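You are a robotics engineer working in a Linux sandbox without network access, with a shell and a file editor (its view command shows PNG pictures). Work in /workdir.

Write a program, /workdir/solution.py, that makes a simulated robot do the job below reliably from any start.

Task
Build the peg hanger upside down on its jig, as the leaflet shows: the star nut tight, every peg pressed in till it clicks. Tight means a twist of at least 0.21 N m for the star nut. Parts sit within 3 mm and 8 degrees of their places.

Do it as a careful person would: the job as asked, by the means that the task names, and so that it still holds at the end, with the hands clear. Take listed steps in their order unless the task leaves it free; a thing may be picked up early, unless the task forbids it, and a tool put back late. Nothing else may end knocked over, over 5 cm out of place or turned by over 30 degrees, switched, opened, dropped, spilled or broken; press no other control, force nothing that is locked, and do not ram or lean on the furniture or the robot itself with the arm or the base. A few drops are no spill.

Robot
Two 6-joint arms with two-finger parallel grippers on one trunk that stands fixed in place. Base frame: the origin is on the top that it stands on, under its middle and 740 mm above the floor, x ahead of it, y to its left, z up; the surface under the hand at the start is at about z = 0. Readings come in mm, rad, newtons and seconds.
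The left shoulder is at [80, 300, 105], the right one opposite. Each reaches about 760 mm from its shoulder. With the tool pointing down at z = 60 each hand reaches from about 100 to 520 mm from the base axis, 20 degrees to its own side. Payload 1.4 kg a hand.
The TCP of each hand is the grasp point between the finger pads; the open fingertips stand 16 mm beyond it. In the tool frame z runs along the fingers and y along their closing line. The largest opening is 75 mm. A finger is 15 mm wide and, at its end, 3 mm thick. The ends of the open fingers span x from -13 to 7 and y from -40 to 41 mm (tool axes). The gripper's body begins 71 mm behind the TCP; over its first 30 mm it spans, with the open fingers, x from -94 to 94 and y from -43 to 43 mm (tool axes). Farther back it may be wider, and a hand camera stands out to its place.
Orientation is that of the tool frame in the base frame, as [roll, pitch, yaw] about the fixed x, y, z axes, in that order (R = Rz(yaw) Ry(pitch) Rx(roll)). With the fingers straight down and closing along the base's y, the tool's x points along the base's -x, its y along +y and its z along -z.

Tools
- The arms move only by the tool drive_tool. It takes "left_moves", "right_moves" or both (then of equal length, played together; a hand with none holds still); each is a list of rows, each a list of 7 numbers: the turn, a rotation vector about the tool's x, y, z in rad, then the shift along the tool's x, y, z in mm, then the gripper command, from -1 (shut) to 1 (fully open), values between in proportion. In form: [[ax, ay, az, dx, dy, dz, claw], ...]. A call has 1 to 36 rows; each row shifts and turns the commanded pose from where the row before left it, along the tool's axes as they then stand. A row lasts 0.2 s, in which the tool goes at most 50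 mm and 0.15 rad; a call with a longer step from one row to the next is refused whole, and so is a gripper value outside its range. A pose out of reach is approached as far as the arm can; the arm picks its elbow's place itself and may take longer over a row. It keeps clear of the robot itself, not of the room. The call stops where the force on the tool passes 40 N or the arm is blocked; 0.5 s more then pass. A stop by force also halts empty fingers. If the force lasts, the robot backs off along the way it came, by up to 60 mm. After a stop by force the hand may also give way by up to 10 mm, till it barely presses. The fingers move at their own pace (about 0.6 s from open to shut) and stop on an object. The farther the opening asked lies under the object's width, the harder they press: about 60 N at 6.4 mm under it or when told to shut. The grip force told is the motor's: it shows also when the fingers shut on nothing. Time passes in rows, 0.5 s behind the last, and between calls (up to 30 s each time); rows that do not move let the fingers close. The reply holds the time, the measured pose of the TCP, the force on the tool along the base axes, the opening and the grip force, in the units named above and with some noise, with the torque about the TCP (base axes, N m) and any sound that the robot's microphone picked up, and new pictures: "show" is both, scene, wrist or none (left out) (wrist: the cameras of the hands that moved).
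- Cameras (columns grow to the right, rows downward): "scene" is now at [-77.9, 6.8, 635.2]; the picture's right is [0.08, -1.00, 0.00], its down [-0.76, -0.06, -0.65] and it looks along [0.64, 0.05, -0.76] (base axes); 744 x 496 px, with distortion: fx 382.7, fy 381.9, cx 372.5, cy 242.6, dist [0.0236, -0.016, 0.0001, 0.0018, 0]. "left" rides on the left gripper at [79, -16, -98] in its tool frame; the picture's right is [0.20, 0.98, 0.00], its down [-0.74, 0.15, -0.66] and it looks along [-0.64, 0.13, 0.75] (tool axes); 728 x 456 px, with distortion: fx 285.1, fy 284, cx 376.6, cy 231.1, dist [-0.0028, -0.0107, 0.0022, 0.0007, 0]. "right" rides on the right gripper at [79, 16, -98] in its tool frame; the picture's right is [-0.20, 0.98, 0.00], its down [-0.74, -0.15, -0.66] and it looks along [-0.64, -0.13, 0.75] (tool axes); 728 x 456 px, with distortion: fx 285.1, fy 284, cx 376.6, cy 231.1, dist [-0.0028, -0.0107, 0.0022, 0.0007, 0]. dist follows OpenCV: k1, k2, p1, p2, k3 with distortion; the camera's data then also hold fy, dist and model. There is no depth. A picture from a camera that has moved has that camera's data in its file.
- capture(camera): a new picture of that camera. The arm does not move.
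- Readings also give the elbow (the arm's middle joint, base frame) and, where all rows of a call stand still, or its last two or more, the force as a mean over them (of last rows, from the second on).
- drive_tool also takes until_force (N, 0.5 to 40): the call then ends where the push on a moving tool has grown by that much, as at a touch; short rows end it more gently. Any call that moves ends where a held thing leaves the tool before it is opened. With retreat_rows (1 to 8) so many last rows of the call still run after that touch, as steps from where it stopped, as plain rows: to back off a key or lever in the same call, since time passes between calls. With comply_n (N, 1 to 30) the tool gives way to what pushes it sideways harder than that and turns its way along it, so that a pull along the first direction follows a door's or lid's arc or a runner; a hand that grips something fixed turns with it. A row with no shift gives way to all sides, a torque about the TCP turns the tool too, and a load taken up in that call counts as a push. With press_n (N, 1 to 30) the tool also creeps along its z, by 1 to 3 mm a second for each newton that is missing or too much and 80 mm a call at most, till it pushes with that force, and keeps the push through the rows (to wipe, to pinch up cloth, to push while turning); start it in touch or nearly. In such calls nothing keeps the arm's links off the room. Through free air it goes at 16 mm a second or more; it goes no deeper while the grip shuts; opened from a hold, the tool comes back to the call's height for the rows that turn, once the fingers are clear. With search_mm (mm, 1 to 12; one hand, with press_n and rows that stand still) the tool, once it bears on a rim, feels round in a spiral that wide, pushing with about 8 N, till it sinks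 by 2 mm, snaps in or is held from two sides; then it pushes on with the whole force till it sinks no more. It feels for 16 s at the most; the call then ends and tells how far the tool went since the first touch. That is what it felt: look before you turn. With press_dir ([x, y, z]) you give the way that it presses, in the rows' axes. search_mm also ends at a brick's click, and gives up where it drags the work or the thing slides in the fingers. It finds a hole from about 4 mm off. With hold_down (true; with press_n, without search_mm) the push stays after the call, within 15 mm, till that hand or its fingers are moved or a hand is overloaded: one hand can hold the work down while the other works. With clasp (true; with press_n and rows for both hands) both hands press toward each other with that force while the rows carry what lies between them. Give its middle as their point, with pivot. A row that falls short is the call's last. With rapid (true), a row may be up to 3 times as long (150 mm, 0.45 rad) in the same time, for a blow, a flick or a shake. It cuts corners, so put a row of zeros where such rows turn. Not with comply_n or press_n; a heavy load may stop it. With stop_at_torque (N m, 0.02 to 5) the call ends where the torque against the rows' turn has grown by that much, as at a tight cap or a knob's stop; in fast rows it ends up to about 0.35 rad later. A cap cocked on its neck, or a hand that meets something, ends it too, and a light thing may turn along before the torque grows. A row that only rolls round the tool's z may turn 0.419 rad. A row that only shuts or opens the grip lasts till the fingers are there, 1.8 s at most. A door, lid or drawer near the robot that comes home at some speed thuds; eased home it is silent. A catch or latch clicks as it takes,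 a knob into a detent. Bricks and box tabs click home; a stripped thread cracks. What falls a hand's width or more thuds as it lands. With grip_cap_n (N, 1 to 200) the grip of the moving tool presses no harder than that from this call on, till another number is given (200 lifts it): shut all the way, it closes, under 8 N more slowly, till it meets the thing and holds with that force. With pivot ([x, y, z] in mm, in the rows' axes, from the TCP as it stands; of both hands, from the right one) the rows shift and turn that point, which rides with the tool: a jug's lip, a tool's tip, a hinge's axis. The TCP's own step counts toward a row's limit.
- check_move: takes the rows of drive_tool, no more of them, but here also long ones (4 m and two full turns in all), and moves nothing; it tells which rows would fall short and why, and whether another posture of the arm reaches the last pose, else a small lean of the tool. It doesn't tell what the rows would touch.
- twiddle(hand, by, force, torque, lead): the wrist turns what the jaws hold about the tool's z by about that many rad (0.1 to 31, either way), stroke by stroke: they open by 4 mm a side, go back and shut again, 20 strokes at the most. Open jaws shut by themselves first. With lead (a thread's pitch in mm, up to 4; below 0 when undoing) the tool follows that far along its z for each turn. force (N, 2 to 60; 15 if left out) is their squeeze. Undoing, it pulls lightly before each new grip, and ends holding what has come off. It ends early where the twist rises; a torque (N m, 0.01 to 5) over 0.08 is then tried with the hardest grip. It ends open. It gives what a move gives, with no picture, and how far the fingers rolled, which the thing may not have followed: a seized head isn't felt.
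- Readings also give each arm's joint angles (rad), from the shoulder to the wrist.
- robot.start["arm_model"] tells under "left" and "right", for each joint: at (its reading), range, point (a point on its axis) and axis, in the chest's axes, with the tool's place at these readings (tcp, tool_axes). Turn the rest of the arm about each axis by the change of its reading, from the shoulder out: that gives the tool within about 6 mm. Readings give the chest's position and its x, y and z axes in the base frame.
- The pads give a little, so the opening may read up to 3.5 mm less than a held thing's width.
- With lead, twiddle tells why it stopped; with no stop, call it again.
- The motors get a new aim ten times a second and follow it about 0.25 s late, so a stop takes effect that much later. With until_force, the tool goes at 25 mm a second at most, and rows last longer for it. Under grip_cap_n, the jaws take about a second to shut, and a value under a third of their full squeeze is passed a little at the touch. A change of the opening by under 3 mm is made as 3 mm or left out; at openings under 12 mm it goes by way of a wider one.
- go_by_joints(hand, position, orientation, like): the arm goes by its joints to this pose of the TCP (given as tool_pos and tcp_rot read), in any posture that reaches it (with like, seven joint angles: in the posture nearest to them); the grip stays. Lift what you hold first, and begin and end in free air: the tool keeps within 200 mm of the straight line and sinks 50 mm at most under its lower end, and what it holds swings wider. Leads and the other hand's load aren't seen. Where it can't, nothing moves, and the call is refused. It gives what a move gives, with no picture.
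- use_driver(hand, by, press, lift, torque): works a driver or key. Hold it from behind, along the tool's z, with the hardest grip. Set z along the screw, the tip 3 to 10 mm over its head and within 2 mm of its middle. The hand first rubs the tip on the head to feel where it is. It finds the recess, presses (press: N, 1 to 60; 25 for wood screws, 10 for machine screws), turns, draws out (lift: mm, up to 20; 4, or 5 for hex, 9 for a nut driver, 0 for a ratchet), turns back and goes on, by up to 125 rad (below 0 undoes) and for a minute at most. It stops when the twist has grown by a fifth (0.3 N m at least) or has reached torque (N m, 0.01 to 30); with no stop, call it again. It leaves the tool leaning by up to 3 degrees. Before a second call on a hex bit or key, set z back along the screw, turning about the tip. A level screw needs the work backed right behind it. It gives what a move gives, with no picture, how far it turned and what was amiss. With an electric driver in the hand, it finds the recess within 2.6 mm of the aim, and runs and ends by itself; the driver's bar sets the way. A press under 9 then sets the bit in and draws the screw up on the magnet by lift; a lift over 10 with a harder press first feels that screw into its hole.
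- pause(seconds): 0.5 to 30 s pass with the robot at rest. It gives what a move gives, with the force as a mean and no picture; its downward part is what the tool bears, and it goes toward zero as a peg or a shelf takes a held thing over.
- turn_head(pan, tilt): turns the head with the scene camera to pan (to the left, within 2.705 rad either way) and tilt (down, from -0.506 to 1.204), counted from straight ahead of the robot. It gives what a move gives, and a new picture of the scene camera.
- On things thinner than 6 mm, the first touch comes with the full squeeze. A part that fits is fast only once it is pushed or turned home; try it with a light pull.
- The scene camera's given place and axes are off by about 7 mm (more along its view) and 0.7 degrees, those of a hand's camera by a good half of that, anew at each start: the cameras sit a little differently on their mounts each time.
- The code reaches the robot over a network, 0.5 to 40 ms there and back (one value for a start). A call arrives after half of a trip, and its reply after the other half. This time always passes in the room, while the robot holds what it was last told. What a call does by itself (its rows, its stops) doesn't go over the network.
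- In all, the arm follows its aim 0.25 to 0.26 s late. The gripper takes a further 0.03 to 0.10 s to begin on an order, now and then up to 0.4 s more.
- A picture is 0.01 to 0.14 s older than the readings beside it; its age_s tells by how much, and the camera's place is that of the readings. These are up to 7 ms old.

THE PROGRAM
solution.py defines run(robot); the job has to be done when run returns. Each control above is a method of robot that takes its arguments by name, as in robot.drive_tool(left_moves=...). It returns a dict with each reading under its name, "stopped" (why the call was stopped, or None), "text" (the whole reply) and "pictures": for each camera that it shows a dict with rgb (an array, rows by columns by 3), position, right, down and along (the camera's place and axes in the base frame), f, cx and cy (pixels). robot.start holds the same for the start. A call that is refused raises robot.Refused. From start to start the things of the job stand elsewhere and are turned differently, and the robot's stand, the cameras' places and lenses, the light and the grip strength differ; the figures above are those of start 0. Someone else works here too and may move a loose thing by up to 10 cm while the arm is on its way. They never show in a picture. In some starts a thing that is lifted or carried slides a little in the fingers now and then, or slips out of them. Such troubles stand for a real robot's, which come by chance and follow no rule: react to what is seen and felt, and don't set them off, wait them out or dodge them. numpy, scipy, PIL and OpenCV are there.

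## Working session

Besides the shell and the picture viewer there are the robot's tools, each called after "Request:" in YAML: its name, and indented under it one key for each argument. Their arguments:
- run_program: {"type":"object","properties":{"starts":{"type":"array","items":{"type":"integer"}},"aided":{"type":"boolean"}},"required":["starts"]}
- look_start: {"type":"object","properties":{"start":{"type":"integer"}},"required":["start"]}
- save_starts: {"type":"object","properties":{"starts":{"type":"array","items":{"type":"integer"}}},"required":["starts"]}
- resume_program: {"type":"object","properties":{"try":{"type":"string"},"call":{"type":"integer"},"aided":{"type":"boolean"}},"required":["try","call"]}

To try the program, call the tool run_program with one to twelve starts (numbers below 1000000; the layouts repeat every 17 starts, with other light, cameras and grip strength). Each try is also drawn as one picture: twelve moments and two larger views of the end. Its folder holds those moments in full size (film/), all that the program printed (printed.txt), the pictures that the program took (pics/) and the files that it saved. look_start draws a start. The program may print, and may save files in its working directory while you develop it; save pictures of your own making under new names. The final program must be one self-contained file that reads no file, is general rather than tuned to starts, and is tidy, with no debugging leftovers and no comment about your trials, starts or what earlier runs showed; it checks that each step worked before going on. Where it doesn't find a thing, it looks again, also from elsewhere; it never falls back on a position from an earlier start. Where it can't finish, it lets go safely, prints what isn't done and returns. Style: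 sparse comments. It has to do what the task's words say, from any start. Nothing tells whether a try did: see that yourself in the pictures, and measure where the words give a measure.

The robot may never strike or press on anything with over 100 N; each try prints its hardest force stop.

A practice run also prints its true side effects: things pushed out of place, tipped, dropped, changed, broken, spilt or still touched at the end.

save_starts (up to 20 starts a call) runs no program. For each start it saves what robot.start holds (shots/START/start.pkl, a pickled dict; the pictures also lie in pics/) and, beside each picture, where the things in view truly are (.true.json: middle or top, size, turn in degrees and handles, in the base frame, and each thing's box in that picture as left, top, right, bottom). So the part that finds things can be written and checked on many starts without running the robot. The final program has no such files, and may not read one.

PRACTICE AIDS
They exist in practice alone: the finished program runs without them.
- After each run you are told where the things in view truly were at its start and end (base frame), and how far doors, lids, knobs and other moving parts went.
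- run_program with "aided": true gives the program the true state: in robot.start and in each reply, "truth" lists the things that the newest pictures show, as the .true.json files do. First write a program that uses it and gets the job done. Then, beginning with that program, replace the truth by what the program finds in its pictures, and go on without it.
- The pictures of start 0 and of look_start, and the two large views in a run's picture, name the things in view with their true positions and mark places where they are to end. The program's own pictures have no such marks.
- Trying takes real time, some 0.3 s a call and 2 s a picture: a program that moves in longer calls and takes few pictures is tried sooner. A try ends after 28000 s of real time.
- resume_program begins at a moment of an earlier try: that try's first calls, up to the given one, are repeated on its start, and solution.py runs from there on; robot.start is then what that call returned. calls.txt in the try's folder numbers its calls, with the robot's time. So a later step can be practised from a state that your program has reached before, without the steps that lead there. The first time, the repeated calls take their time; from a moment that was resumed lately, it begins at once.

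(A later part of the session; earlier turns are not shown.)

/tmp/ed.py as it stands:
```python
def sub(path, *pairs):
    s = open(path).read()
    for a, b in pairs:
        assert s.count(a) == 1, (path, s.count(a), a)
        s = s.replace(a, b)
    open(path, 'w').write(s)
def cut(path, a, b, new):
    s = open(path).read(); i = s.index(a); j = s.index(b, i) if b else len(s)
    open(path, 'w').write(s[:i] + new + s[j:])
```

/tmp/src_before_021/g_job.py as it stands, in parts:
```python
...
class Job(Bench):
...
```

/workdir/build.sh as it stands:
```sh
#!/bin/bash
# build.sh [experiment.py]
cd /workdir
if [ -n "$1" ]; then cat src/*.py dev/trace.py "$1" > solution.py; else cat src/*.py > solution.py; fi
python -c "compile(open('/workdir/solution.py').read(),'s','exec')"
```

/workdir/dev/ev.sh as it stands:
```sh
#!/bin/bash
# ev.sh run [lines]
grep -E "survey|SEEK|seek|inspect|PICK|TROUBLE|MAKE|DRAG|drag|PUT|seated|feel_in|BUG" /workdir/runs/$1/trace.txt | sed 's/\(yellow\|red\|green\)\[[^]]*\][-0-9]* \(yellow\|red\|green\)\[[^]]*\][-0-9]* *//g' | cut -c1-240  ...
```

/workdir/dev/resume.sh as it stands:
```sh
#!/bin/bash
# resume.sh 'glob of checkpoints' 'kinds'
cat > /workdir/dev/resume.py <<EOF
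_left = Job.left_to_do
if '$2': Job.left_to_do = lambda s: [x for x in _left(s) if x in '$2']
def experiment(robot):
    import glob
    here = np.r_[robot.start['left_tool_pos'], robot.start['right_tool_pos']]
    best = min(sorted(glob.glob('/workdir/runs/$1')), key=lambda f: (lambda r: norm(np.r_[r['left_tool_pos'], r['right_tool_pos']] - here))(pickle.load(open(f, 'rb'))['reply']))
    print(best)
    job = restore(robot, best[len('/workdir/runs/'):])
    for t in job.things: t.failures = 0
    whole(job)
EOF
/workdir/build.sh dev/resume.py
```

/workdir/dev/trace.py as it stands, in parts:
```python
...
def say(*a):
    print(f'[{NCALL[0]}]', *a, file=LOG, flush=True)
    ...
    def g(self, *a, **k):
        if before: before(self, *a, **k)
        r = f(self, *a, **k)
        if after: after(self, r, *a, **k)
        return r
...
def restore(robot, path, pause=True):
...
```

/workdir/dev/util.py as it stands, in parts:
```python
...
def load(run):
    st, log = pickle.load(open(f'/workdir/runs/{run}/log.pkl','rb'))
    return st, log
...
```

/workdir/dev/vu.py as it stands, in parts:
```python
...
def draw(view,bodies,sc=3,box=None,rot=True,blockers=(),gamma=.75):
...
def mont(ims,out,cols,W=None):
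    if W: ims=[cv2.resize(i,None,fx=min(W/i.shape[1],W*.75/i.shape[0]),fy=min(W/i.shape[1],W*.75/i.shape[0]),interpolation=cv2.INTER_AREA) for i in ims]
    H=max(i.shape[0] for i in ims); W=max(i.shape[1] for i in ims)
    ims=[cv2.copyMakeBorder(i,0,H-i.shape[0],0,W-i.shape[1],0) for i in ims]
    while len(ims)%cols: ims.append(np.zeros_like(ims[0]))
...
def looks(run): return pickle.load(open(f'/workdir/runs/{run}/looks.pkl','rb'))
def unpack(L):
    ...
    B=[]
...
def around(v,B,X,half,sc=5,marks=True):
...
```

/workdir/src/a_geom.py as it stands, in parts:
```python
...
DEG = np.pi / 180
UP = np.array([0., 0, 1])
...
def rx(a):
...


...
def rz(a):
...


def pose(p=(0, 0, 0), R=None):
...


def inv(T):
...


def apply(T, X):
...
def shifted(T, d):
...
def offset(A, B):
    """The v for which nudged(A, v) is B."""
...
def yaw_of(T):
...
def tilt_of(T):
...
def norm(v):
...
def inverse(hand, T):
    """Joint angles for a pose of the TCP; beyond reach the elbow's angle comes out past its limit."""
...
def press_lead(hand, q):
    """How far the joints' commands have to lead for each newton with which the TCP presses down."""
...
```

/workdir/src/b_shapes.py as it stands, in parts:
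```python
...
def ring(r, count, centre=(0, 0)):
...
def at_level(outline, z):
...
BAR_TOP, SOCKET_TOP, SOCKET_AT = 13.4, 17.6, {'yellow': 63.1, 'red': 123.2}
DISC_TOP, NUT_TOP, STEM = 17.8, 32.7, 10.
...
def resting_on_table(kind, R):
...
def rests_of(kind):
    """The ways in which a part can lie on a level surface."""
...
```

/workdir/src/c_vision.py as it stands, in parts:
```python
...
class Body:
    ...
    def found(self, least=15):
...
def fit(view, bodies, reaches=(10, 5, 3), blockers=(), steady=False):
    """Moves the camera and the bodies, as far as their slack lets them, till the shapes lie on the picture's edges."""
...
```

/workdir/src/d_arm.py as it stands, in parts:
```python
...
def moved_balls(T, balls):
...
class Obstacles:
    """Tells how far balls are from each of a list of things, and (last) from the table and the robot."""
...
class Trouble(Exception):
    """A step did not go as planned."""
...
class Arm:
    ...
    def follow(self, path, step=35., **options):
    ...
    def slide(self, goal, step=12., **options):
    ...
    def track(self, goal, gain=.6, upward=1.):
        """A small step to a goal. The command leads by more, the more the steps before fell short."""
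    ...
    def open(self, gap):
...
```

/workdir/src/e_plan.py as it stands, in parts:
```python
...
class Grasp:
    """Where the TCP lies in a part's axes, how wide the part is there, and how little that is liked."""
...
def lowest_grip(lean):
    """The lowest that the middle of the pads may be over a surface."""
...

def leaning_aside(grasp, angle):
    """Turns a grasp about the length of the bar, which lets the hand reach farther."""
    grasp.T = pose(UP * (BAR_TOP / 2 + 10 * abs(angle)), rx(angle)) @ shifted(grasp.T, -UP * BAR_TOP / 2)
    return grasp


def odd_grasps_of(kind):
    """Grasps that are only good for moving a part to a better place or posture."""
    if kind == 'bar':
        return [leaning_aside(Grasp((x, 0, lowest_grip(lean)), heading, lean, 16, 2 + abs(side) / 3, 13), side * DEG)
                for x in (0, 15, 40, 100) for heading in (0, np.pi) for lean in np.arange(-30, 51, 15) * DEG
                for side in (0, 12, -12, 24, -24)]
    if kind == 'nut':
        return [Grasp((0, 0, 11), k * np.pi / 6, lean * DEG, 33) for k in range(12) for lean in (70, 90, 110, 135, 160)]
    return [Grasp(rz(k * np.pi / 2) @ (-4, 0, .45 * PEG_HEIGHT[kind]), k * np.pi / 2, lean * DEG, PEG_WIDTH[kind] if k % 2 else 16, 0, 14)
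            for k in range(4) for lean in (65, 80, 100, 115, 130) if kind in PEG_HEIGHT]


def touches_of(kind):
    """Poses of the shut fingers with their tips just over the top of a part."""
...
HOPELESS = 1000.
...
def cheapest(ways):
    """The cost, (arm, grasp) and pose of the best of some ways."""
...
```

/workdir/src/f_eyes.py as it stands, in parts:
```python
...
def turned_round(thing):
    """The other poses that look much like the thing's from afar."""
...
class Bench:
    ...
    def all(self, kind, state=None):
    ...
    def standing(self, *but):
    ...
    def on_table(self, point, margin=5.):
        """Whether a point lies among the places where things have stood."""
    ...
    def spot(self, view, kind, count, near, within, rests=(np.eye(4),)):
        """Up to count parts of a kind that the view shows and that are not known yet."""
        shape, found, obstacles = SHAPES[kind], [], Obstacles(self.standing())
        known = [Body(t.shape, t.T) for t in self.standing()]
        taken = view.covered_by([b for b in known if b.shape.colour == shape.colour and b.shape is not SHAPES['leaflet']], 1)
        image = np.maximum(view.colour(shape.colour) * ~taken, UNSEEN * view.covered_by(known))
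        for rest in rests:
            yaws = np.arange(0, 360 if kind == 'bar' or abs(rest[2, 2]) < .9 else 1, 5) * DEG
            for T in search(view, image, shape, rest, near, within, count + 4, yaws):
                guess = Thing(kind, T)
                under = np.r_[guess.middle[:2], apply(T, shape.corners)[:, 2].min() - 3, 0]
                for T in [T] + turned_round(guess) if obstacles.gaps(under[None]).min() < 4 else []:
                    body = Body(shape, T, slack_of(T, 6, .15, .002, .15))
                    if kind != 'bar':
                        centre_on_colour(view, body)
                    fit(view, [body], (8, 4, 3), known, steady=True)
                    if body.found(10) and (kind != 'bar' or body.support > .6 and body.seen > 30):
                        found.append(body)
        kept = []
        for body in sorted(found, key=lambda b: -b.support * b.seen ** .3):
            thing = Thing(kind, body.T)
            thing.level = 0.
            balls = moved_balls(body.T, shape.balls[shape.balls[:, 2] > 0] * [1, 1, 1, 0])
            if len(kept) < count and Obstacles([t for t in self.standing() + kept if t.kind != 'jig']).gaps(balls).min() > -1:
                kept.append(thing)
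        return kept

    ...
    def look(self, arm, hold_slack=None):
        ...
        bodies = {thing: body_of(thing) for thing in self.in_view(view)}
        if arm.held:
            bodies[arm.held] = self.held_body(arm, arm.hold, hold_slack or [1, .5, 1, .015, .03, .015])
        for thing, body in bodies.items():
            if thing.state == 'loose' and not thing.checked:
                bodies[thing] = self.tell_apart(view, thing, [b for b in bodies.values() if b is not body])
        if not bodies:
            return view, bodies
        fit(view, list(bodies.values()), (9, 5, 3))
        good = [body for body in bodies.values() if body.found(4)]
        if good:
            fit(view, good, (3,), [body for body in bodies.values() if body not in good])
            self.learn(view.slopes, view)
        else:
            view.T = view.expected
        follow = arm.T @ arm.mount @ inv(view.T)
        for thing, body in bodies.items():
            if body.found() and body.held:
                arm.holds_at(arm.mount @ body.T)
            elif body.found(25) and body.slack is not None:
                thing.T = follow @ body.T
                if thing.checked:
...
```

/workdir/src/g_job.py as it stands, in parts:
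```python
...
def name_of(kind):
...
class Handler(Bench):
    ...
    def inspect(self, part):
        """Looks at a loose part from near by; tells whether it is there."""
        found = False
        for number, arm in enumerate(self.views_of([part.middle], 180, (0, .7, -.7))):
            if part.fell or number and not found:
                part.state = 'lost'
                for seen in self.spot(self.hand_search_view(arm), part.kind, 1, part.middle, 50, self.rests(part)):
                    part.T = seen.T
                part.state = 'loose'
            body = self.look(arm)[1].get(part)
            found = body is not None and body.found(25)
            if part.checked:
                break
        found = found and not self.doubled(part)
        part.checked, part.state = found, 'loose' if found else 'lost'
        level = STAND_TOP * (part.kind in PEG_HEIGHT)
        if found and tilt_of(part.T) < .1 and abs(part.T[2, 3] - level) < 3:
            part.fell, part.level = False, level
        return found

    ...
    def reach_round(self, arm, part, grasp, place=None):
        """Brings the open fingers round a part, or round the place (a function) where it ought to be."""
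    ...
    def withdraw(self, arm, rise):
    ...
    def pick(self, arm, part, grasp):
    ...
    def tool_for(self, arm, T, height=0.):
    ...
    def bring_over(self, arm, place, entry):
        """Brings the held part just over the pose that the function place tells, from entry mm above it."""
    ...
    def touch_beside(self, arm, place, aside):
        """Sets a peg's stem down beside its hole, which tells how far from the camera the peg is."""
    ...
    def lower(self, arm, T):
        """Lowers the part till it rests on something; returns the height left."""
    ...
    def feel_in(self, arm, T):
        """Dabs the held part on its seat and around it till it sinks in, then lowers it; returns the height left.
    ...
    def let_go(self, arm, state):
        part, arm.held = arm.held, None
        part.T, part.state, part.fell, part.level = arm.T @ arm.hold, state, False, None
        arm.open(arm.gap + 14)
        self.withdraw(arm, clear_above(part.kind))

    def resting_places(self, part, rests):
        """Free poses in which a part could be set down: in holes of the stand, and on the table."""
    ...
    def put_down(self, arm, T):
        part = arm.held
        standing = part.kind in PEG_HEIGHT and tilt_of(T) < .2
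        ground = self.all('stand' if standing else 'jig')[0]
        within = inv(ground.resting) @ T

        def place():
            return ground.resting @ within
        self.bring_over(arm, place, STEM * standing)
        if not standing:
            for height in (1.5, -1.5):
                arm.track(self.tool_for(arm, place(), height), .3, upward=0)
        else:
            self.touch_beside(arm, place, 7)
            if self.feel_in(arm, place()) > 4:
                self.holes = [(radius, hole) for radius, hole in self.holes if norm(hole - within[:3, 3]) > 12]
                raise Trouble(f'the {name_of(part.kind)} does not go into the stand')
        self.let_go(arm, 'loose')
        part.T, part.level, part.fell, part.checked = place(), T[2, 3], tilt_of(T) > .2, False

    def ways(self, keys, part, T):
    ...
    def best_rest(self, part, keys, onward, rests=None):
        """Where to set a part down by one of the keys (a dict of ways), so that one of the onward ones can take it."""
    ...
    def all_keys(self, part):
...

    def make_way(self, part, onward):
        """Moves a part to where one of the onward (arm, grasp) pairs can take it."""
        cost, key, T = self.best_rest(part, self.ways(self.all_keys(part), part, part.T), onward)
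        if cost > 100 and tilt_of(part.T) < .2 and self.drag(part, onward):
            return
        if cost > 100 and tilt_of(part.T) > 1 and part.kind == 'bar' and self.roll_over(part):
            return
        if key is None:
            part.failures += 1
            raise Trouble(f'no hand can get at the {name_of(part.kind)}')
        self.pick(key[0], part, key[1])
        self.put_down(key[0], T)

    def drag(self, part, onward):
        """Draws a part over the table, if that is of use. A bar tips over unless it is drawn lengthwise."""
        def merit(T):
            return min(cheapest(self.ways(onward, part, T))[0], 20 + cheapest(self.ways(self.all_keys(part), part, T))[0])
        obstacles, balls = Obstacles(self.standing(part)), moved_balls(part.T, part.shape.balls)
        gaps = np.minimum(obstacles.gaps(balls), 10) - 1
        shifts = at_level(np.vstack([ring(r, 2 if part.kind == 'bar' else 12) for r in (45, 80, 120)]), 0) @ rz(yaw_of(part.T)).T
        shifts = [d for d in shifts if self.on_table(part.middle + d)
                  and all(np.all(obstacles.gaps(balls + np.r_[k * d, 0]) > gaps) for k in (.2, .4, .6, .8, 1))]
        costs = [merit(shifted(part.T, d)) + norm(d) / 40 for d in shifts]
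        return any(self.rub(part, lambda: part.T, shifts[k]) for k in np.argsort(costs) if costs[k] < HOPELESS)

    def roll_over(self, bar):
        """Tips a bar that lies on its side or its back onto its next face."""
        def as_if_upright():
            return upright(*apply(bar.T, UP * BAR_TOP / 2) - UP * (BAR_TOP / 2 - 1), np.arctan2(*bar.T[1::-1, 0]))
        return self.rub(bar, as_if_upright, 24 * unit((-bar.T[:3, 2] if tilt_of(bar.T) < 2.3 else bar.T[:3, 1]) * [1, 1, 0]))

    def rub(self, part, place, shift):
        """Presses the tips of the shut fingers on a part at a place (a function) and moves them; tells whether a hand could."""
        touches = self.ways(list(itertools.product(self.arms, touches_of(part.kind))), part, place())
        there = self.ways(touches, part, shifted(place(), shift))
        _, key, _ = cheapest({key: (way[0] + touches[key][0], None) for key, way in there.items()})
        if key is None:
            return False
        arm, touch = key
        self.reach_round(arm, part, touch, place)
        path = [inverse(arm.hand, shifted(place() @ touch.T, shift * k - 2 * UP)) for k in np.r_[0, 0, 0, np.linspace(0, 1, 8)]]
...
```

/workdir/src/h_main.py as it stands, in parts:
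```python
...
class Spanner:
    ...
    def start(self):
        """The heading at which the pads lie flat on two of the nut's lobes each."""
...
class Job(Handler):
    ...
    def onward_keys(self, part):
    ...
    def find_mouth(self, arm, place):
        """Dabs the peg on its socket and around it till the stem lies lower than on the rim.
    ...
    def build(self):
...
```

```bash
cd /workdir && cat > /tmp/e8.py <<'E'
exec(open('/tmp/ed.py').read())
cut('src/e_plan.py', "def leaning_aside", "    if kind == 'nut':\n        return [Grasp((0, 0, 11)", '''def odd_bar_grasp(x, heading, lean, side, roll):
    """Leaning to a side lets the hand reach farther; the roll is for a bar that lies on its side or back. All in degrees."""
    grasp = Grasp((x, 0, lowest_grip(lean * DEG) - BAR_TOP / 2), heading * DEG, lean * DEG, BAR_TOP if roll % 180 else 16, 2 + abs(side) / 3, 13)
    grasp.T = pose(UP * BAR_TOP / 2, rx(roll * DEG)) @ pose(UP * (3 if roll else abs(side) / 6), rx(side * DEG)) @ grasp.T
    return grasp


def odd_grasps_of(kind):
    """Grasps that are only good for moving a part to a better place or posture."""
    if kind == 'bar':
        far = itertools.product((0, 15, 40, 100), (0, 180), range(-30, 51, 15), (0, 12, -12, 24, -24), [0])
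        fallen = itertools.product((5, 35, 93), (0, 180), range(-30, 51, 15), [0], (90, 180, 270))
        return [odd_bar_grasp(*choice) for choice in (*far, *fallen)]
''')
cut('src/g_job.py', "    def make_way(self", None, '''    def make_way(self, part, onward):
        """Moves a part to where one of the onward (arm, grasp) pairs can take it. A bar that lies on a wrong face
        is set on an edge, from which it tips onto the next face."""
        rests = rests_of(part.kind)
        if part.kind == 'bar' and tilt_of(part.T) > 1:
            rests = [shifted(resting_on_table('bar', rx(roll * DEG)), UP * 7) for roll in (32, -32, 40, -40, 118, -118)]
        cost, key, T = self.best_rest(part, self.ways(self.all_keys(part), part, part.T), onward, rests)
        if cost > 100 and tilt_of(part.T) < .2 and self.drag(part, onward):
            return
        if key is None:
            part.failures += 1
            raise Trouble(f'no hand can get at the {name_of(part.kind)}')
        self.pick(key[0], part, key[1])
        self.put_down(key[0], T)

    def drag(self, part, onward):
        """Draws a part over the table with the tips of the shut fingers, if that is of use; a bar only lengthwise."""
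        def merit(T):
            return min(cheapest(self.ways(onward, part, T))[0], 20 + cheapest(self.ways(self.all_keys(part), part, T))[0])
        obstacles, balls = Obstacles(self.standing(part)), moved_balls(part.T, part.shape.balls)
        gaps = np.minimum(obstacles.gaps(balls), 10) - 1
        shifts = at_level(np.vstack([ring(r, 2 if part.kind == 'bar' else 12) for r in (45, 80, 120)]), 0) @ rz(yaw_of(part.T)).T
        shifts = [d for d in shifts if self.on_table(part.middle + d)
                  and all(np.all(obstacles.gaps(balls + np.r_[k * d, 0]) > gaps) for k in (.2, .4, .6, .8, 1))]
        costs = [merit(shifted(part.T, d)) + norm(d) / 40 for d in shifts]
        touches = self.ways(list(itertools.product(self.arms, touches_of(part.kind))), part, part.T)
        for cost, d in sorted(zip(costs, shifts), key=lambda entry: entry[0]):
            there = self.ways(touches, part, shifted(part.T, d))
            _, key, _ = cheapest({key: (way[0] + touches[key][0], None) for key, way in there.items()})
            if key and cost < HOPELESS:
                arm, touch = key
                self.reach_round(arm, part, touch)
                path = [inverse(arm.hand, shifted(part.T @ touch.T, d * k - 2 * UP)) for k in np.r_[0, 0, 0, np.linspace(0, 1, 8)]]
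                arm.follow([q + 6 * press_lead(arm.hand, q) for q in path], 6)
                part.T, part.checked = shifted(part.T, d), False
                arm.follow(path[-1:], 8)
                self.withdraw(arm, 30)
                return True
        return False
''')
sub('src/g_job.py', ("""                arm.track(self.tool_for(arm, place(), height), .3, upward=0)
""", """                arm.track(self.tool_for(arm, place(), height - apply(T, part.shape.corners)[:, 2].min()), .3, upward=0)
"""), ("""        arm.open(arm.gap + 14)
        self.withdraw""", """        arm.open(arm.gap + 14)
        if part.kind == 'bar' and tilt_of(part.T) > .3:
            arm.slide(arm.T @ pose(-20 * UP), 6)  # one finger lies under it
        self.withdraw"""), ("""                    part.T = seen.T
                part.state = 'loose'""", """                    part.T, part.checked = seen.T, part.kind == 'bar' and tilt_of(seen.T) > 1
                part.state = 'loose'"""))
sub('src/f_eyes.py', ("key=lambda b: -b.support * b.seen ** .3):", "key=lambda b: (.35 - b.support) * b.seen if kind == 'bar' else -b.support * b.seen ** .3):"))
E
python /tmp/e8.py; python /tmp/id2.py; dev/resume.sh '040_*/cp_*.pkl' 'bar disc'; python - <<'E'
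exec(open('/workdir/dev/vu.py').read())
os.chdir('/tmp/w'); exec(open('/workdir/dev/trace.py').read())
job=restore(None,'040_start169/cp_0168_bar.pkl')
class X(Exception): pass
Job.pick=lambda s,arm,part,g: print('pick',arm.hand,(part.T@g.T)[:3,2],g.T[:3,3],g.cost)
Job.put_down=lambda s,arm,T: print('put',T[:3,3],tilt_of(T)*57.3)
for part in job.all('bar','loose'):
    t0=time.time()
    try: job.make_way(part,job.onward_keys(part))
    except Trouble as e: print(e)
    print(time.time()-t0)
E
```

```text
0 [('bar[443, 425, 8]-20/tilt90', [-0.3, -0.9, -0.0])] 0.6
1 [('bar[443, 424, 8]-20/tilt90', [-0.3, -0.9, -0.0])] 0.7
3 [('bar[438, 411, 8]-18/tilt90', [-0.3, -1.0, -0.0])] 0.7
7 [('bar[437, 395, 8]-17/tilt90', [-0.3, -1.0, -0.0])] 0.7
9 [('bar[430, 386, 8]-17/tilt90', [0.3, 1.0, 0.0])] 0.7
10 [('bar[431, 399, 8]-17/tilt90', [-0.3, -1.0, -0.0])] 0.7
15 [('bar[424, 371, 8]-15/tilt90', [0.3, 1.0, 0.0])] 0.7
21 [('bar[423, 356, 8]-14/tilt90', [0.2, 1.0, 0.0])] 0.8
39 [('bar[430, 366, 8]-19/tilt90', [-0.3, -0.9, 0.0])] 0.7
43 [('bar[422, 354, 8]-19/tilt90', [-0.3, -0.9, 0.0])] 0.8
47 [('bar[538, 315, 8]162/tilt90', [-0.3, -0.9, 0.0])] 0.8
pick left [ 0.5 -0.2 -0.9] [ 8.9 15.2  6.7] 2.0
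put [ 176.7 -225.8   11.2] 32.002357164568025
1.8081905841827393
pick left [ 0.7 -0.2 -0.7] [10.1 -2.3 19.5] 6.0
put [ 180.0 -141.5    0.0] 0.0
1.9404027462005615
```

```bash
cd /workdir && cat > /tmp/e9.py <<'E'
exec(open('/tmp/ed.py').read())
sub('src/f_eyes.py', ("""                for T in [T] + turned_round(guess) if obstacles.gaps(under[None]).min() < 4 else []:
""", """                poses = [T] + turned_round(guess) if obstacles.gaps(under[None]).min() < 4 else []
                if kind == 'bar' and tilt_of(rest) > 1:
                    poses = [shifted(T, np.cross(UP, T[:3, 0]) * aside) for T in poses for aside in (0, -6, 6)]
                for T in poses:
"""))
E
python /tmp/e9.py; python /tmp/id2.py; dev/resume.sh '040_*/cp_*.pkl' 'bar disc'; sed -i 's/    for t in job.things: t.failures = 0/    for t in job.things: t.failures = 0; t.checked = t.checked and not t.fell/' dev/resume.sh; dev/resume.sh '040_*/cp_*.pkl' 'bar disc'
```

```text
0 [('bar[443, 425, 8]-20/tilt90', [-0.3, -0.9, -0.0])] 1.2
1 [('bar[443, 424, 8]-20/tilt90', [-0.3, -0.9, -0.0])] 1.2
3 [('bar[438, 411, 8]-18/tilt90', [-0.3, -1.0, -0.0])] 1.3
7 [('bar[437, 395, 8]-17/tilt90', [-0.3, -1.0, -0.0])] 1.2
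9 [('bar[434, 399, 8]-17/tilt90', [-0.3, -1.0, -0.0])] 1.3
10 [('bar[431, 399, 8]-17/tilt90', [-0.3, -1.0, -0.0])] 1.2
15 [('bar[428, 384, 8]-15/tilt90', [-0.3, -1.0, -0.0])] 1.3
21 [('bar[423, 356, 8]-14/tilt90', [0.2, 1.0, 0.0])] 1.6
39 [('bar[430, 366, 8]-19/tilt90', [-0.3, -0.9, 0.0])] 1.2
43 [('bar[422, 354, 8]-19/tilt90', [-0.3, -0.9, 0.0])] 1.6
47 [('bar[421, 354, 8]-18/tilt90', [-0.3, -0.9, 0.0])] 1.5
```

Request:
resume_program:
  try: "040_start169"
  call: 168

```text
start 169: the program ran to its end; ended at 528 s after 240 calls; force stops 0; side effects: none; picture: runs/043_start169/film.png
truly, at the start (base frame, mm): hanger arm middle [481.0, 301.0, 9.0], turned -68.0 degrees; hanger arm middle [542.0, 402.0, 9.0], turned -70.0 degrees; hanger arm middle [618.0, 433.0, 9.0], turned 140.0 degrees; hanger arm middle [687.0, 460.0, 9.0], turned -32.0 degrees; lock disc middle [739.0, 201.0, 9.0], turned -132.0 degrees; large yellow peg middle [186.0, 49.0, 43.0], turned -115.0 degrees; small red peg middle [208.0, 96.0, 34.0], turned -115.0 degrees; large yellow peg middle [255.0, 74.0, 43.0], turned -115.0 degrees; small red peg middle [164.0, 2.0, 34.0], turned -115.0 degrees; large yellow peg middle [302.0, 52.0, 43.0], turned -115.0 degrees; small red peg middle [233.0, 27.0, 34.0], turned -115.0 degrees; large yellow peg middle [258.0, -42.0, 43.0], turned -115.0 degrees; small red peg middle [280.0, 5.0, 34.0], turned -115.0 degrees; star nut middle [379.0, -105.0, 17.0], turned -131.0 degrees; green peg middle [211.0, -20.0, 39.0], turned -115.0 degrees; leaflet middle [579.0, -139.0, 133.0], turned -132.0 degrees
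truly, at the end (base frame, mm): hanger arm middle [403.0, 74.0, 102.0], turned -90.0 degrees; hanger arm middle [492.0, 165.0, 102.0], turned 1.0 degrees; hanger arm middle [314.0, 164.0, 102.0], turned 179.0 degrees; hanger arm middle [403.0, 252.0, 102.0], turned 90.0 degrees; lock disc middle [404.0, 164.0, 116.0], turned -127.0 degrees; large yellow peg middle [186.0, 49.0, 43.0], turned -115.0 degrees; small red peg middle [208.0, 96.0, 34.0], turned -115.0 degrees; large yellow peg middle [255.0, 74.0, 43.0], turned -115.0 degrees; small red peg middle [164.0, 2.0, 34.0], turned -115.0 degrees; large yellow peg middle [302.0, 52.0, 43.0], turned -115.0 degrees; small red peg middle [233.0, 27.0, 34.0], turned -115.0 degrees; large yellow peg middle [258.0, -42.0, 43.0], turned -115.0 degrees; small red peg middle [280.0, 5.0, 34.0], turned -115.0 degrees; star nut middle [379.0, -105.0, 17.0], turned -131.0 degrees; green peg middle [211.0, -20.0, 39.0], turned -115.0 degrees; hanger hub middle [403.0, 163.0, 72.0], turned -89.0 degrees
/workdir/runs/040_start169/cp_0168_bar.pkl
Trying again: the lock disc is not where it was
The peg hanger is built.
```

```bash
cd /workdir && dev/ev.sh 043_start169 30; grep -E -A2 "shut" runs/043_start169/trace.txt | cut -c1-170 | head -12; grep -B8 "not where" runs/043_start169/trace.txt | grep look | cut -c1-150; grep -B3 "disc is not where" runs/035_start118/trace.txt runs/037_start152/trace.txt | grep look | cut -c1-150
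```

```text
[172]    . inspect True bar[446, 422, 9]-21/tilt91
[172] MAKE_WAY bar[446, 422, 9]-21/tilt91 fell
[172] PICK left bar[446, 422, 9]-21/tilt91 lean 0 w 13.4 at [ 4.0 13.8  6.7] heading 0 real 9
[184] PUT DOWN [249.6 -91.6  12.1] -45 40
[201]    . inspect True bar[257, -89, 0]-44
[201] PICK left bar[257, -89, 0]-44 lean 35 w 16 at [31.7  0.0 18.6] heading 0 real 40
[259]    feel_in left 0.8
[263]    seated bar [ 0.8  0.4  0.1 -0.1  0.1  0.2]
[263] MAKE_WAY bar[620, 518, 0]-29 
[263] PICK left bar[620, 518, 0]-29 lean 45 w 16 at [10.1 -2.3 19.5] heading -5 real 93
[276] PUT DOWN [ 180.0 -141.5    0.0] -45 0
[291]    . inspect True bar[190, -143, 0]-44
[291] PICK left bar[190, -143, 0]-44 lean 15 w 16 at [33.5  0.0 18.8] heading 0 real 137
[321]    feel_in left 0.5
[325]    seated bar [-0.2 -0.8  0.1  0.1 -0.1  0.2]
[325] PICK left disc[730, 223, 0]1 lean 50 w 26 at [-5.2  0.0 21.7] heading 0 real 171
[328] TROUBLE the lock disc is not where it was
[328] SEEK disc[730, 223, 0]1 
[334]    . inspect True disc[732, 227, 0]-3
[334] seek ends None disc[732, 227, 0]-3
[334] MAKE_WAY disc[732, 227, 0]-3 
[334] DRAG disc[732, 227, 0]-3 
[346] drag ends True disc[650, 230, 0]-3
[349]    . inspect True disc[654, 231, 0]-2
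[349] PICK left disc[654, 231, 0]-2 lean 40 w 26 at [-4.0  2.3 22.9] heading -30 real 214
[404]    feel_in left 0.8
[407]    seated disc [ 0.5  0.9  0.5 -0.0  0.1 -0.1]
[182]    . shut 13.0 54.9
[184] look#4 l cam [ 0.3  0.5  0.4 -0.1  0.1  0.0] ji:0.64/87 ba:0.85/46 ba*:0.85/38
[184]       hold moved (tool axes) [0.8 0.8 0.8] [-1.7  0.7  0.3] part at [ 49.5 246.5  47.5] [ 90.4 -15.7 -17.9]
--
[212]    . shut 15.1 55.5
[214] look#11 l cam [ 0.3 -0.9  0.1  0.1  0.0  0.1] ji:0.49/9 st:0.67/14 ye:0.73/266 nu:0.75/126 ba:0.65/16 ba*:0.83/117
[214]       hold moved (tool axes) [ 0.6  0.1 -2.2] [0.7 0.2 0.2] part at [-152.6 -261.8   40.1] [  0.1   0.7 -45.9]
--
[274]    . shut 15.1 55.0
[276] look#18 l cam [ 0.0 -0.3 -0.3  0.1  0.0 -0.0] di:0.77/68 ba*:0.47/50
[276]       hold moved (tool axes) [-0.5  1.2 -0.9] [0.0 3.0 2.5] part at [235.9 322.9  36.5] [ -0.1   0.2 -33.5]
--
[322] look#27 l cam [-0.7  0.3  0.5 -0.1  0.1 -0.2] hu:0.55/224 ji:0.66/70 ba:0.86/192 ba:0.82/236 ba:0.87/14 ba*:0.81/134
[325] look#28 l cam [-0.2 -0.5  0.0  0.0 -0.0  0.1] hu:0.56/166 ji:0.61/110 ba:0.90/39 ba:0.85/258 ba:0.82/181
[328] look#29 l cam [0.0 0.0 0.0 0.0 0.0 0.0] di:0.00/108
runs/035_start118/trace.txt-[254] look#41 l cam [-0.5  0.1 -0.5  0.0 -0.1 -0.0] di:0.21/192
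runs/037_start152/trace.txt-[263] look#50 l cam [0.0 0.0 0.0 0.0 0.0 0.0] di:0.00/168
```

```bash
cd /workdir && python - <<'E'
exec(open('/workdir/dev/vu.py').read())
ims=[]
for run,i in (('043_start169',29),('035_start118',41),('037_start152',50),('043_start169',18)):
    v,B=unpack(looks(run)[i])
    for b in B:
        if not b.held: b.T=b.expected
    ims.append(draw(v,B,1))
mont(ims,'/tmp/s.png',2,600)
E
```

```text
(no output)
```

View /tmp/s.png

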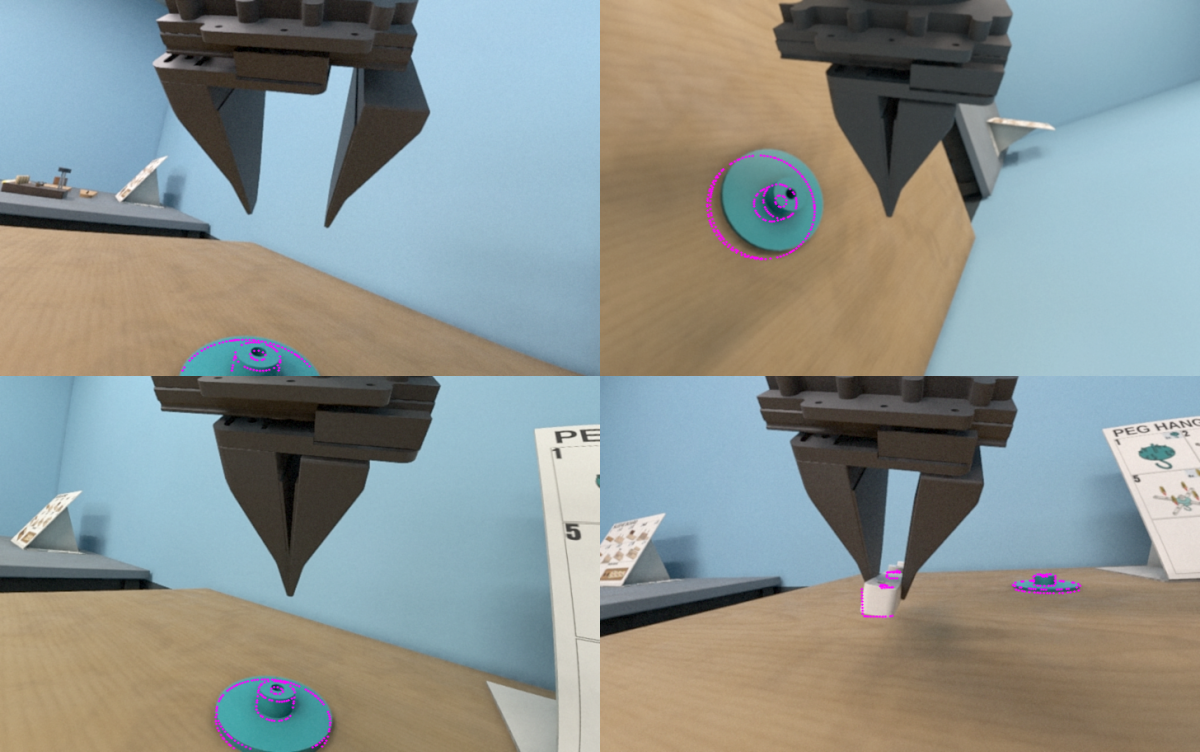

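```bash
cd /workdir && python - <<'E'
exec(open('/workdir/dev/vu.py').read())
for run,i in (('043_start169',29),('035_start118',41),('037_start152',50)):
    for reaches,k in (((9,5,3),1),((20,10,5,3),1),((20,10,5,3),9),((9,5,3),9)):
        v,B=unpack(looks(run)[i]); v.T=v.expected; v.spread=v.spread*k
        for b in B: b.T=b.expected
        fit(v,B,reaches); print(run,reaches,k,[(b.kind,round(b.support,2),(b.T-b.expected)[:3,3].round(1).tolist()) for b in B if b.seen>8],offset(v.expected,v.T)*[1,1,1,57,57,57])
E
```

```text
043_start169 (9, 5, 3) 1 [('disc', np.float64(0.75), [-2.6, 0.0, -0.0])] [ 0.51 -1.58 -0.98  0.39  0.05  0.11]
043_start169 (20, 10, 5, 3) 1 [('disc', np.float64(0.75), [-2.6, 0.0, -0.0])] [ 0.51 -1.59 -0.98  0.39  0.05  0.11]
043_start169 (20, 10, 5, 3) 9 [('disc', np.float64(0.76), [-3.2, 0.1, -0.0])] [ 0.53 -0.89 -1.52  0.57  0.08  0.1 ]
043_start169 (9, 5, 3) 9 [('disc', np.float64(0.76), [-3.2, 0.1, -0.0])] [ 0.52 -0.88 -1.52  0.57  0.08  0.1 ]
035_start118 (9, 5, 3) 1 [('disc', np.float64(0.21), [0.7, 2.0, -0.0])] [-0.52  0.13 -0.48  0.02 -0.07 -0.03]
035_start118 (20, 10, 5, 3) 1 [('disc', np.float64(0.76), [1.1, 6.1, 0.0])] [ 2.81 -1.13  1.59  0.01  0.48  0.27]
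035_start118 (20, 10, 5, 3) 9 [('disc', np.float64(0.76), [0.5, 3.7, 0.0])] [ 2.87 -1.98  0.05  0.29  0.64  0.27]
035_start118 (9, 5, 3) 9 [('disc', np.float64(0.19), [1.0, 2.3, -0.0])] [-1.81  0.29 -2.58  0.09 -0.08  0.03]
037_start152 (9, 5, 3) 1 [('disc', np.float64(0.8), [-4.7, 0.6, 0.0])] [ 0.33 -2.51 -0.85  0.51  0.09 -0.02]
037_start152 (20, 10, 5, 3) 1 [('disc', np.float64(0.8), [-4.7, 0.6, 0.0])] [ 0.32 -2.47 -0.86  0.51  0.09 -0.02]
037_start152 (20, 10, 5, 3) 9 [('disc', np.float64(0.8), [-5.2, 0.7, -0.0])] [ 0.25 -2.11 -1.21  0.63  0.11 -0.02]
037_start152 (9, 5, 3) 9 [('disc', np.float64(0.8), [-5.2, 0.7, -0.0])] [ 0.27 -2.17 -1.16  0.62  0.11 -0.02]
```

```bash
cd /workdir && cat > /tmp/e10.py <<'E'
exec(open('/tmp/ed.py').read())
sub('src/f_eyes.py', ("""        fit(view, list(bodies.values()), (9, 5, 3))
        good =""", """        fit(view, list(bodies.values()), (9, 5, 3))
        if not any(body.found(4) for body in bodies.values()):
            for item in (view, *bodies.values()):
                item.T = item.expected
            fit(view, list(bodies.values()), (22, 11, 5, 3))
        good ="""))
E
python /tmp/e10.py; grep -h "does not go into the stand" runs/03*/printed.txt | sort | uniq -c; grep -l "does not go into the stand" runs/*/trace.txt; grep -c "PUT DOWN.* 15.0\]" runs/0[23]*/trace.txt | grep -v ":0"
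```

```text
      4 Trying again: the red peg does not go into the stand
runs/022_start3/trace.txt
runs/023_start21/trace.txt
runs/027_start59/trace.txt
runs/027_start62/trace.txt
runs/027_start67/trace.txt
runs/028_start78/trace.txt
runs/032_start102/trace.txt
runs/023_start21/trace.txt:4
runs/023_start28/trace.txt:1
runs/027_start55/trace.txt:2
runs/027_start59/trace.txt:1
runs/027_start62/trace.txt:2
runs/027_start67/trace.txt:11
runs/028_start78/trace.txt:2
runs/030_start96/trace.txt:1
runs/032_start102/trace.txt:2
runs/032_start110/trace.txt:1
runs/032_start113/trace.txt:1
runs/035_start127/trace.txt:1
runs/035_start96/trace.txt:1
```

```bash
cd /workdir && for r in 032_start102 032_start110 035_start127 035_start96 030_start96; do n=$(grep -m1 "PUT DOWN.* 15.0\]" runs/$r/trace.txt | awk -F'[][]' '{print $2}'); echo $r; awk -F'[][]' -v n=$n '$2>=n' runs/$r/trace.txt | grep -E "PUT|dab off|rim off|feel_in|TROUBLE|PICK" | awk '/PICK/{exit} {print}' | sed 's/ F .*//; s/ *\. dab off//' | cut -c1-100 | tr '\n' ' '; echo; done
```

```text
032_start102
[799] PUT DOWN [ 177.6 -187.1   15.0] 88 0 [811] [0.58, -3.5, 0.28] [812]    . rim off [-7.02, -4.05, -0.0] [821] [1.31, -2.31, -0.24] [830] [0.13, -0.46, -0.35] [838] [0.72, -1.68, 1.49] [846] [-0.03, -1.74, 0.08] [851] [0.47, -1.58, 0.01] [856] [0.53, -1.59, 1.29] [864] [0.67, 0.12, -0.18] [871] [0.21, -0.76, 0.43] [877] [0.23, -0.78, -0.31] [884] [0.66, -0.59, -0.06] [889] [0.98, -0.8, 0.84] [898] [0.28, -1.4, -0.27] [904] [0.2, -2.21, -0.19] [909] [0.32, -1.91, -0.22] [915] [0.53, -1.8, -0.12] [924] [0.11, -2.33, 0.02] [933] [0.47, -0.84, -0.06] [933]    feel_in left 9.9 [933] TROUBLE the red peg does not go into the stand [934] PUT DOWN [ 229.9 -188.4   15.0] 133 0 [946] [0.81, -3.39, 0.23] [947]    . rim off [-4.75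, -10.47, -0.0] [956] [0.39, -0.26, 0.16] [965] [0.83, 0.47, -4.53] [968]    feel_in left -0.3 
032_start110
[841] PUT DOWN [ 185.0 -227.4   15.0] -149 0 [856] [-1.35, -0.14, 5.03] [866] [0.49, 0.48, 0.32] [867]    . rim off [-2.23, -9.33, -0.0] [875] [0.4, 0.49, -3.8] [878]    feel_in left 0.7 
035_start127
[962] PUT DOWN [ 184.6 -226.9   15.0] -149 0 [974] [0.02, -0.31, -1.21] [975]    . rim off [-1.87, -9.53, 0.0] [984] [-0.94, -0.49, -0.26] [993] [2.03, 0.48, 0.01] [1001] [-0.07, -0.43, -0.09] [1010] [1.4, 1.6, -0.3] [1019] [1.57, 0.31, -0.13] [1028] [-0.92, -1.1, -0.09] [1034] [0.04, 0.33, -0.12] [1040] [0.45, -0.18, 0.05] [1048] [-0.29, 0.06, -0.04] [1057] [-0.38, -0.2, -0.11] [1064] [0.96, 0.85, -0.04] [1072] [-1.59, -0.77, -4.98] [1075]    feel_in left 0.0 
035_start96
[859] PUT DOWN [ 300.1 -274.9   15.0] 97 0 [873] [0.03, -0.87, 3.69] [881] [-0.67, -0.04, -2.12] [882]    . rim off [-11.91, 1.44, -0.0] [891] [1.39, -1.47, -3.07] [894]    feel_in left 0.2 
030_start96
[942] PUT DOWN [ 190.2 -250.3   15.0] 96 0 [954] [-1.17, -3.52, -0.19] [955]    . rim off [-9.46, -5.76, 0.0] [964] [0.41, -1.71, 2.88] [972] [0.12, -2.06, 0.02] [981] [1.22, -1.27, 0.29] [990] [0.89, -0.95, 0.29] [999] [-0.34, -0.88, -1.07] [1005] [0.45, -2.66, 0.03] [1014] [0.68, -0.86, 0.98] [1023] [-0.03, -2.21, 0.16] [1032] [1.15, -2.27, 2.29] [1038] [2.48, -1.0, 0.54] [1047] [-0.69, -1.54, -0.66] [1053] [0.06, 0.21, -1.17] [1062] [0.48, -0.15, -3.94] [1065]    feel_in left 0.4 
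```

```bash
cd /workdir && ls runs/032_start102/cp_07* runs/035_start127/cp_09* runs/030_start96/cp_09*; cat > dev/e10.py <<'E'
class Done(BaseException): pass
def _put(job, arm, T):
    ground = job.all('stand')[0]; within = inv(ground.resting) @ T
    place = lambda: ground.resting @ within
    for k in range(10):
        n = NCALL[0]
        job.bring_over(arm, place, STEM)
        if k % 2:
            _t = Job.touch_beside; Job.touch_beside = lambda s, a, p, aside: _t(s, a, p, 7)
            try: left = job.lower(arm, job.find_mouth(arm, place))
            except Trouble: left = 99
            Job.touch_beside = _t
        else:
            job.touch_beside(arm, place, 7); left = job.feel_in(arm, place())
        print('mouth' if k % 2 else 'feel', round(left, 1), NCALL[0] - n, end='; '); say('RESULT', k, left)
        arm.slide(shifted(arm.T, UP * 14), 5); job.withdraw(arm, 45)
    raise Done
Job.put_down = _put
def experiment(robot):
    import glob
    here = np.r_[robot.start['left_tool_pos'], robot.start['right_tool_pos']]
    best = min(sorted(glob.glob('/workdir/runs/03[025]_*/cp_*red.pkl')), key=lambda f: (lambda r: norm(np.r_[r['left_tool_pos'], r['right_tool_pos']] - here))(pickle.load(open(f, 'rb'))['reply']))
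    job = restore(robot, best[len('/workdir/runs/'):])
    try: job.build()
    except Done: pass
E
./build.sh dev/e10.py
```

```text
runs/030_start96/cp_0922_red.pkl
runs/032_start102/cp_0702_red_held.pkl
runs/032_start102/cp_0738_red.pkl
runs/032_start102/cp_0752_red_held.pkl
runs/032_start102/cp_0784_red.pkl
runs/035_start127/cp_0905_red.pkl
runs/035_start127/cp_0918_red_held.pkl
runs/035_start127/cp_0949_red.pkl
```

Request:
resume_program:
  try: "032_start102"
  call: 784

```text
start 102: the program ran to its end; ended at 1631 s after 1002 calls; force stops 0; side effects: hanger red1 is still touched; picture: runs/044_start102/film.png
truly, at the start (base frame, mm): hanger arm middle [262.0, 235.0, 9.0], turned 8.0 degrees; hanger arm middle [332.0, 318.0, 9.0], turned 25.0 degrees; hanger arm middle [323.0, 397.0, 9.0], turned -178.0 degrees; hanger arm middle [254.0, 465.0, 9.0], turned -10.0 degrees; lock disc middle [459.0, 315.0, 9.0], turned -89.0 degrees; large yellow peg middle [167.0, -239.0, 43.0], turned -92.0 degrees; small red peg middle [169.0, -187.0, 34.0], turned -92.0 degrees; large yellow peg middle [221.0, -189.0, 43.0], turned -92.0 degrees; small red peg middle [165.0, -290.0, 34.0], turned -92.0 degrees; large yellow peg middle [273.0, -191.0, 43.0], turned -92.0 degrees; small red peg middle [219.0, -241.0, 34.0], turned -92.0 degrees; large yellow peg middle [269.0, -295.0, 43.0], turned -92.0 degrees; small red peg middle [271.0, -243.0, 34.0], turned -92.0 degrees; star nut middle [405.0, -138.0, 17.0], turned -66.0 degrees; green peg middle [217.0, -293.0, 39.0], turned -92.0 degrees; peg stand middle [219.0, -241.0, 8.0], turned -92.0 degrees
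truly, at the end (base frame, mm): hanger arm middle [258.0, -14.0, 102.0], turned -134.0 degrees; hanger arm middle [382.0, 113.0, 102.0], turned 46.0 degrees; hanger arm middle [256.0, 112.0, 102.0], turned 136.0 degrees; hanger arm middle [383.0, -12.0, 102.0], turned -44.0 degrees; small red peg middle [212.0, 153.0, 131.0], turned -43.0 degrees; small red peg middle [167.0, -191.0, 105.0], turned -92.0 degrees; large yellow peg middle [383.0, 114.0, 139.0], turned -135.0 degrees; small red peg middle [216.0, -58.0, 131.0], turned -134.0 degrees; large yellow peg middle [384.0, -13.0, 139.0], turned -45.0 degrees; small red peg middle [427.0, -55.0, 131.0], turned -44.0 degrees; green peg middle [217.0, -293.0, 39.0], turned -92.0 degrees; peg stand middle [220.0, -241.0, 8.0], turned -92.0 degrees
feel 12.2 147; mouth 9.5 85; feel 9.9 131; mouth 99 92; feel 10.8 143; mouth 9.5 25; feel 9.6 133; mouth 9.3 21; feel 10.1 132; mouth 9.5 58;
```

Request:
resume_program:
  try: "035_start127"
  call: 949

```text
start 127: the program ran to its end; ended at 1887 s after 1057 calls; force stops 0; side effects: hanger red1 is still touched; picture: runs/045_start127/film.png
truly, at the start (base frame, mm): hanger arm middle [311.0, 229.0, 9.0], turned -11.0 degrees; hanger arm middle [397.0, 297.0, 9.0], turned 0.0 degrees; hanger arm middle [221.0, 354.0, 9.0], turned 153.0 degrees; hanger arm middle [312.0, 477.0, 9.0], turned -21.0 degrees; lock disc middle [542.0, 284.0, 9.0], turned -115.0 degrees; large yellow peg middle [182.0, -275.0, 43.0], turned -103.0 degrees; small red peg middle [194.0, -225.0, 34.0], turned -103.0 degrees; large yellow peg middle [245.0, -237.0, 43.0], turned -103.0 degrees; small red peg middle [171.0, -326.0, 34.0], turned -103.0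 degrees; large yellow peg middle [296.0, -248.0, 43.0], turned -103.0 degrees; small red peg middle [233.0, -287.0, 34.0], turned -103.0 degrees; large yellow peg middle [272.0, -350.0, 43.0], turned -103.0 degrees; small red peg middle [284.0, -299.0, 34.0], turned -103.0 degrees; star nut middle [465.0, -114.0, 17.0], turned -110.0 degrees; green peg middle [221.0, -338.0, 39.0], turned -103.0 degrees; peg stand middle [233.0, -287.0, 8.0], turned -103.0 degrees
truly, at the end (base frame, mm): hanger arm middle [385.0, -10.0, 102.0], turned -42.0 degrees; hanger arm middle [380.0, 116.0, 102.0], turned 48.0 degrees; hanger arm middle [255.0, 111.0, 102.0], turned 138.0 degrees; hanger arm middle [260.0, -16.0, 102.0], turned -132.0 degrees; lock disc middle [320.0, 51.0, 116.0], turned -164.0 degrees; large yellow peg middle [259.0, -16.0, 139.0], turned -132.0 degrees; small red peg middle [431.0, -50.0, 131.0], turned -42.0 degrees; large yellow peg middle [254.0, 111.0, 139.0], turned -42.0 degrees; small red peg middle [200.0, -222.0, 115.0], turned 32.0 degrees; large yellow peg middle [381.0, 117.0, 139.0], turned -135.0 degrees; small red peg middle [219.0, -61.0, 131.0], turned -131.0 degrees; large yellow peg middle [386.0, -10.0, 139.0], turned -41.0 degrees; small red peg middle [209.0, 152.0, 131.0], turned -42.0 degrees; star nut middle [320.0, 50.0, 141.0], turned -131.0 degrees; green peg middle [221.0, -339.0, 39.0], turned -103.0 degrees; peg stand middle [232.0, -288.0, 8.0], turned -103.0 degrees
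feel 10.0 135; mouth -0.2 61; feel 0.2 109; mouth 99 93; feel 0.4 115; mouth 99 85; feel 9.9 136; mouth 99 91; feel 0.0 108; mouth 99 90;
```

```bash
cd /workdir && sed -n 38,50p dev/vu.py && cat > /tmp/pv.py <<'E'
exec(open('/workdir/dev/vu.py').read())
ims=[]
for run in ('044_start102','045_start127'):
    L=looks(run); print(run,len(L))
    for i in (6,10,12,14):
        v,B=unpack(L[i]); b=[b for b in B if b.held][0]
        ims.append(around(v,B,apply(v.T@b.T,[0,0,-8]),45,5)); print([(k.kind,round(k.support,2),round(k.seen)) for k in B if k.seen>8])
mont(ims,'/tmp/s.png',4)
E
python /tmp/pv.py; grep -E "PICK|PUT" runs/044_start102/trace.txt runs/045_start127/trace.txt
```

```text
    return v,B
def around(v,B,X,half,sc=5,marks=True):
    u,w=v.project(np.array(X,float)[None])[0]
    im=draw(v,B if marks else [],sc,rot=False)
    x0,y0=int(max(u-half,0)*sc),int(max(w-half*.75,0)*sc)
    return im[y0:y0+int(1.5*half*sc),x0:x0+int(2*half*sc)][::-1,::-1].copy()
044_start102 55
[('stand', np.float64(0.85), 208), ('green', np.float64(0.85), 101), ('red', np.float64(0.68), 100)]
[('stand', np.float64(0.86), 168), ('green', np.float64(0.81), 52), ('red', np.float64(0.67), 100)]
[('stand', np.float64(0.85), 169), ('green', np.float64(0.79), 52), ('red', np.float64(0.68), 99)]
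[('stand', np.float64(0.85), 172), ('green', np.float64(0.79), 52), ('red', np.float64(0.71), 99)]
045_start127 70
[('jig', np.float64(0.63), 26), ('stand', np.float64(0.85), 170), ('green', np.float64(0.79), 96), ('bar', np.float64(0.82), 26), ('red', np.float64(0.73), 24)]
[('stand', np.float64(0.84), 172), ('green', np.float64(0.77), 112), ('red', np.float64(0.69), 26)]
[('stand', np.float64(0.83), 170), ('green', np.float64(0.77), 112), ('red', np.float64(0.72), 26)]
[('jig', np.float64(0.6), 25), ('stand', np.float64(0.85), 164), ('green', np.float64(0.78), 96), ('bar', np.float64(0.83), 22), ('red', np.float64(0.69), 26)]
runs/044_start102/trace.txt:[784] PICK left red[174, -293, 15]89 lean 45 w 16 at [ 4.9 -0.0 23.0] heading 180 real 769
runs/045_start127/trace.txt:[949] PICK right red[160, -328, 15]78 lean -30 w 16 at [-2.1  0.0 33.0] heading 180 real 1058
```

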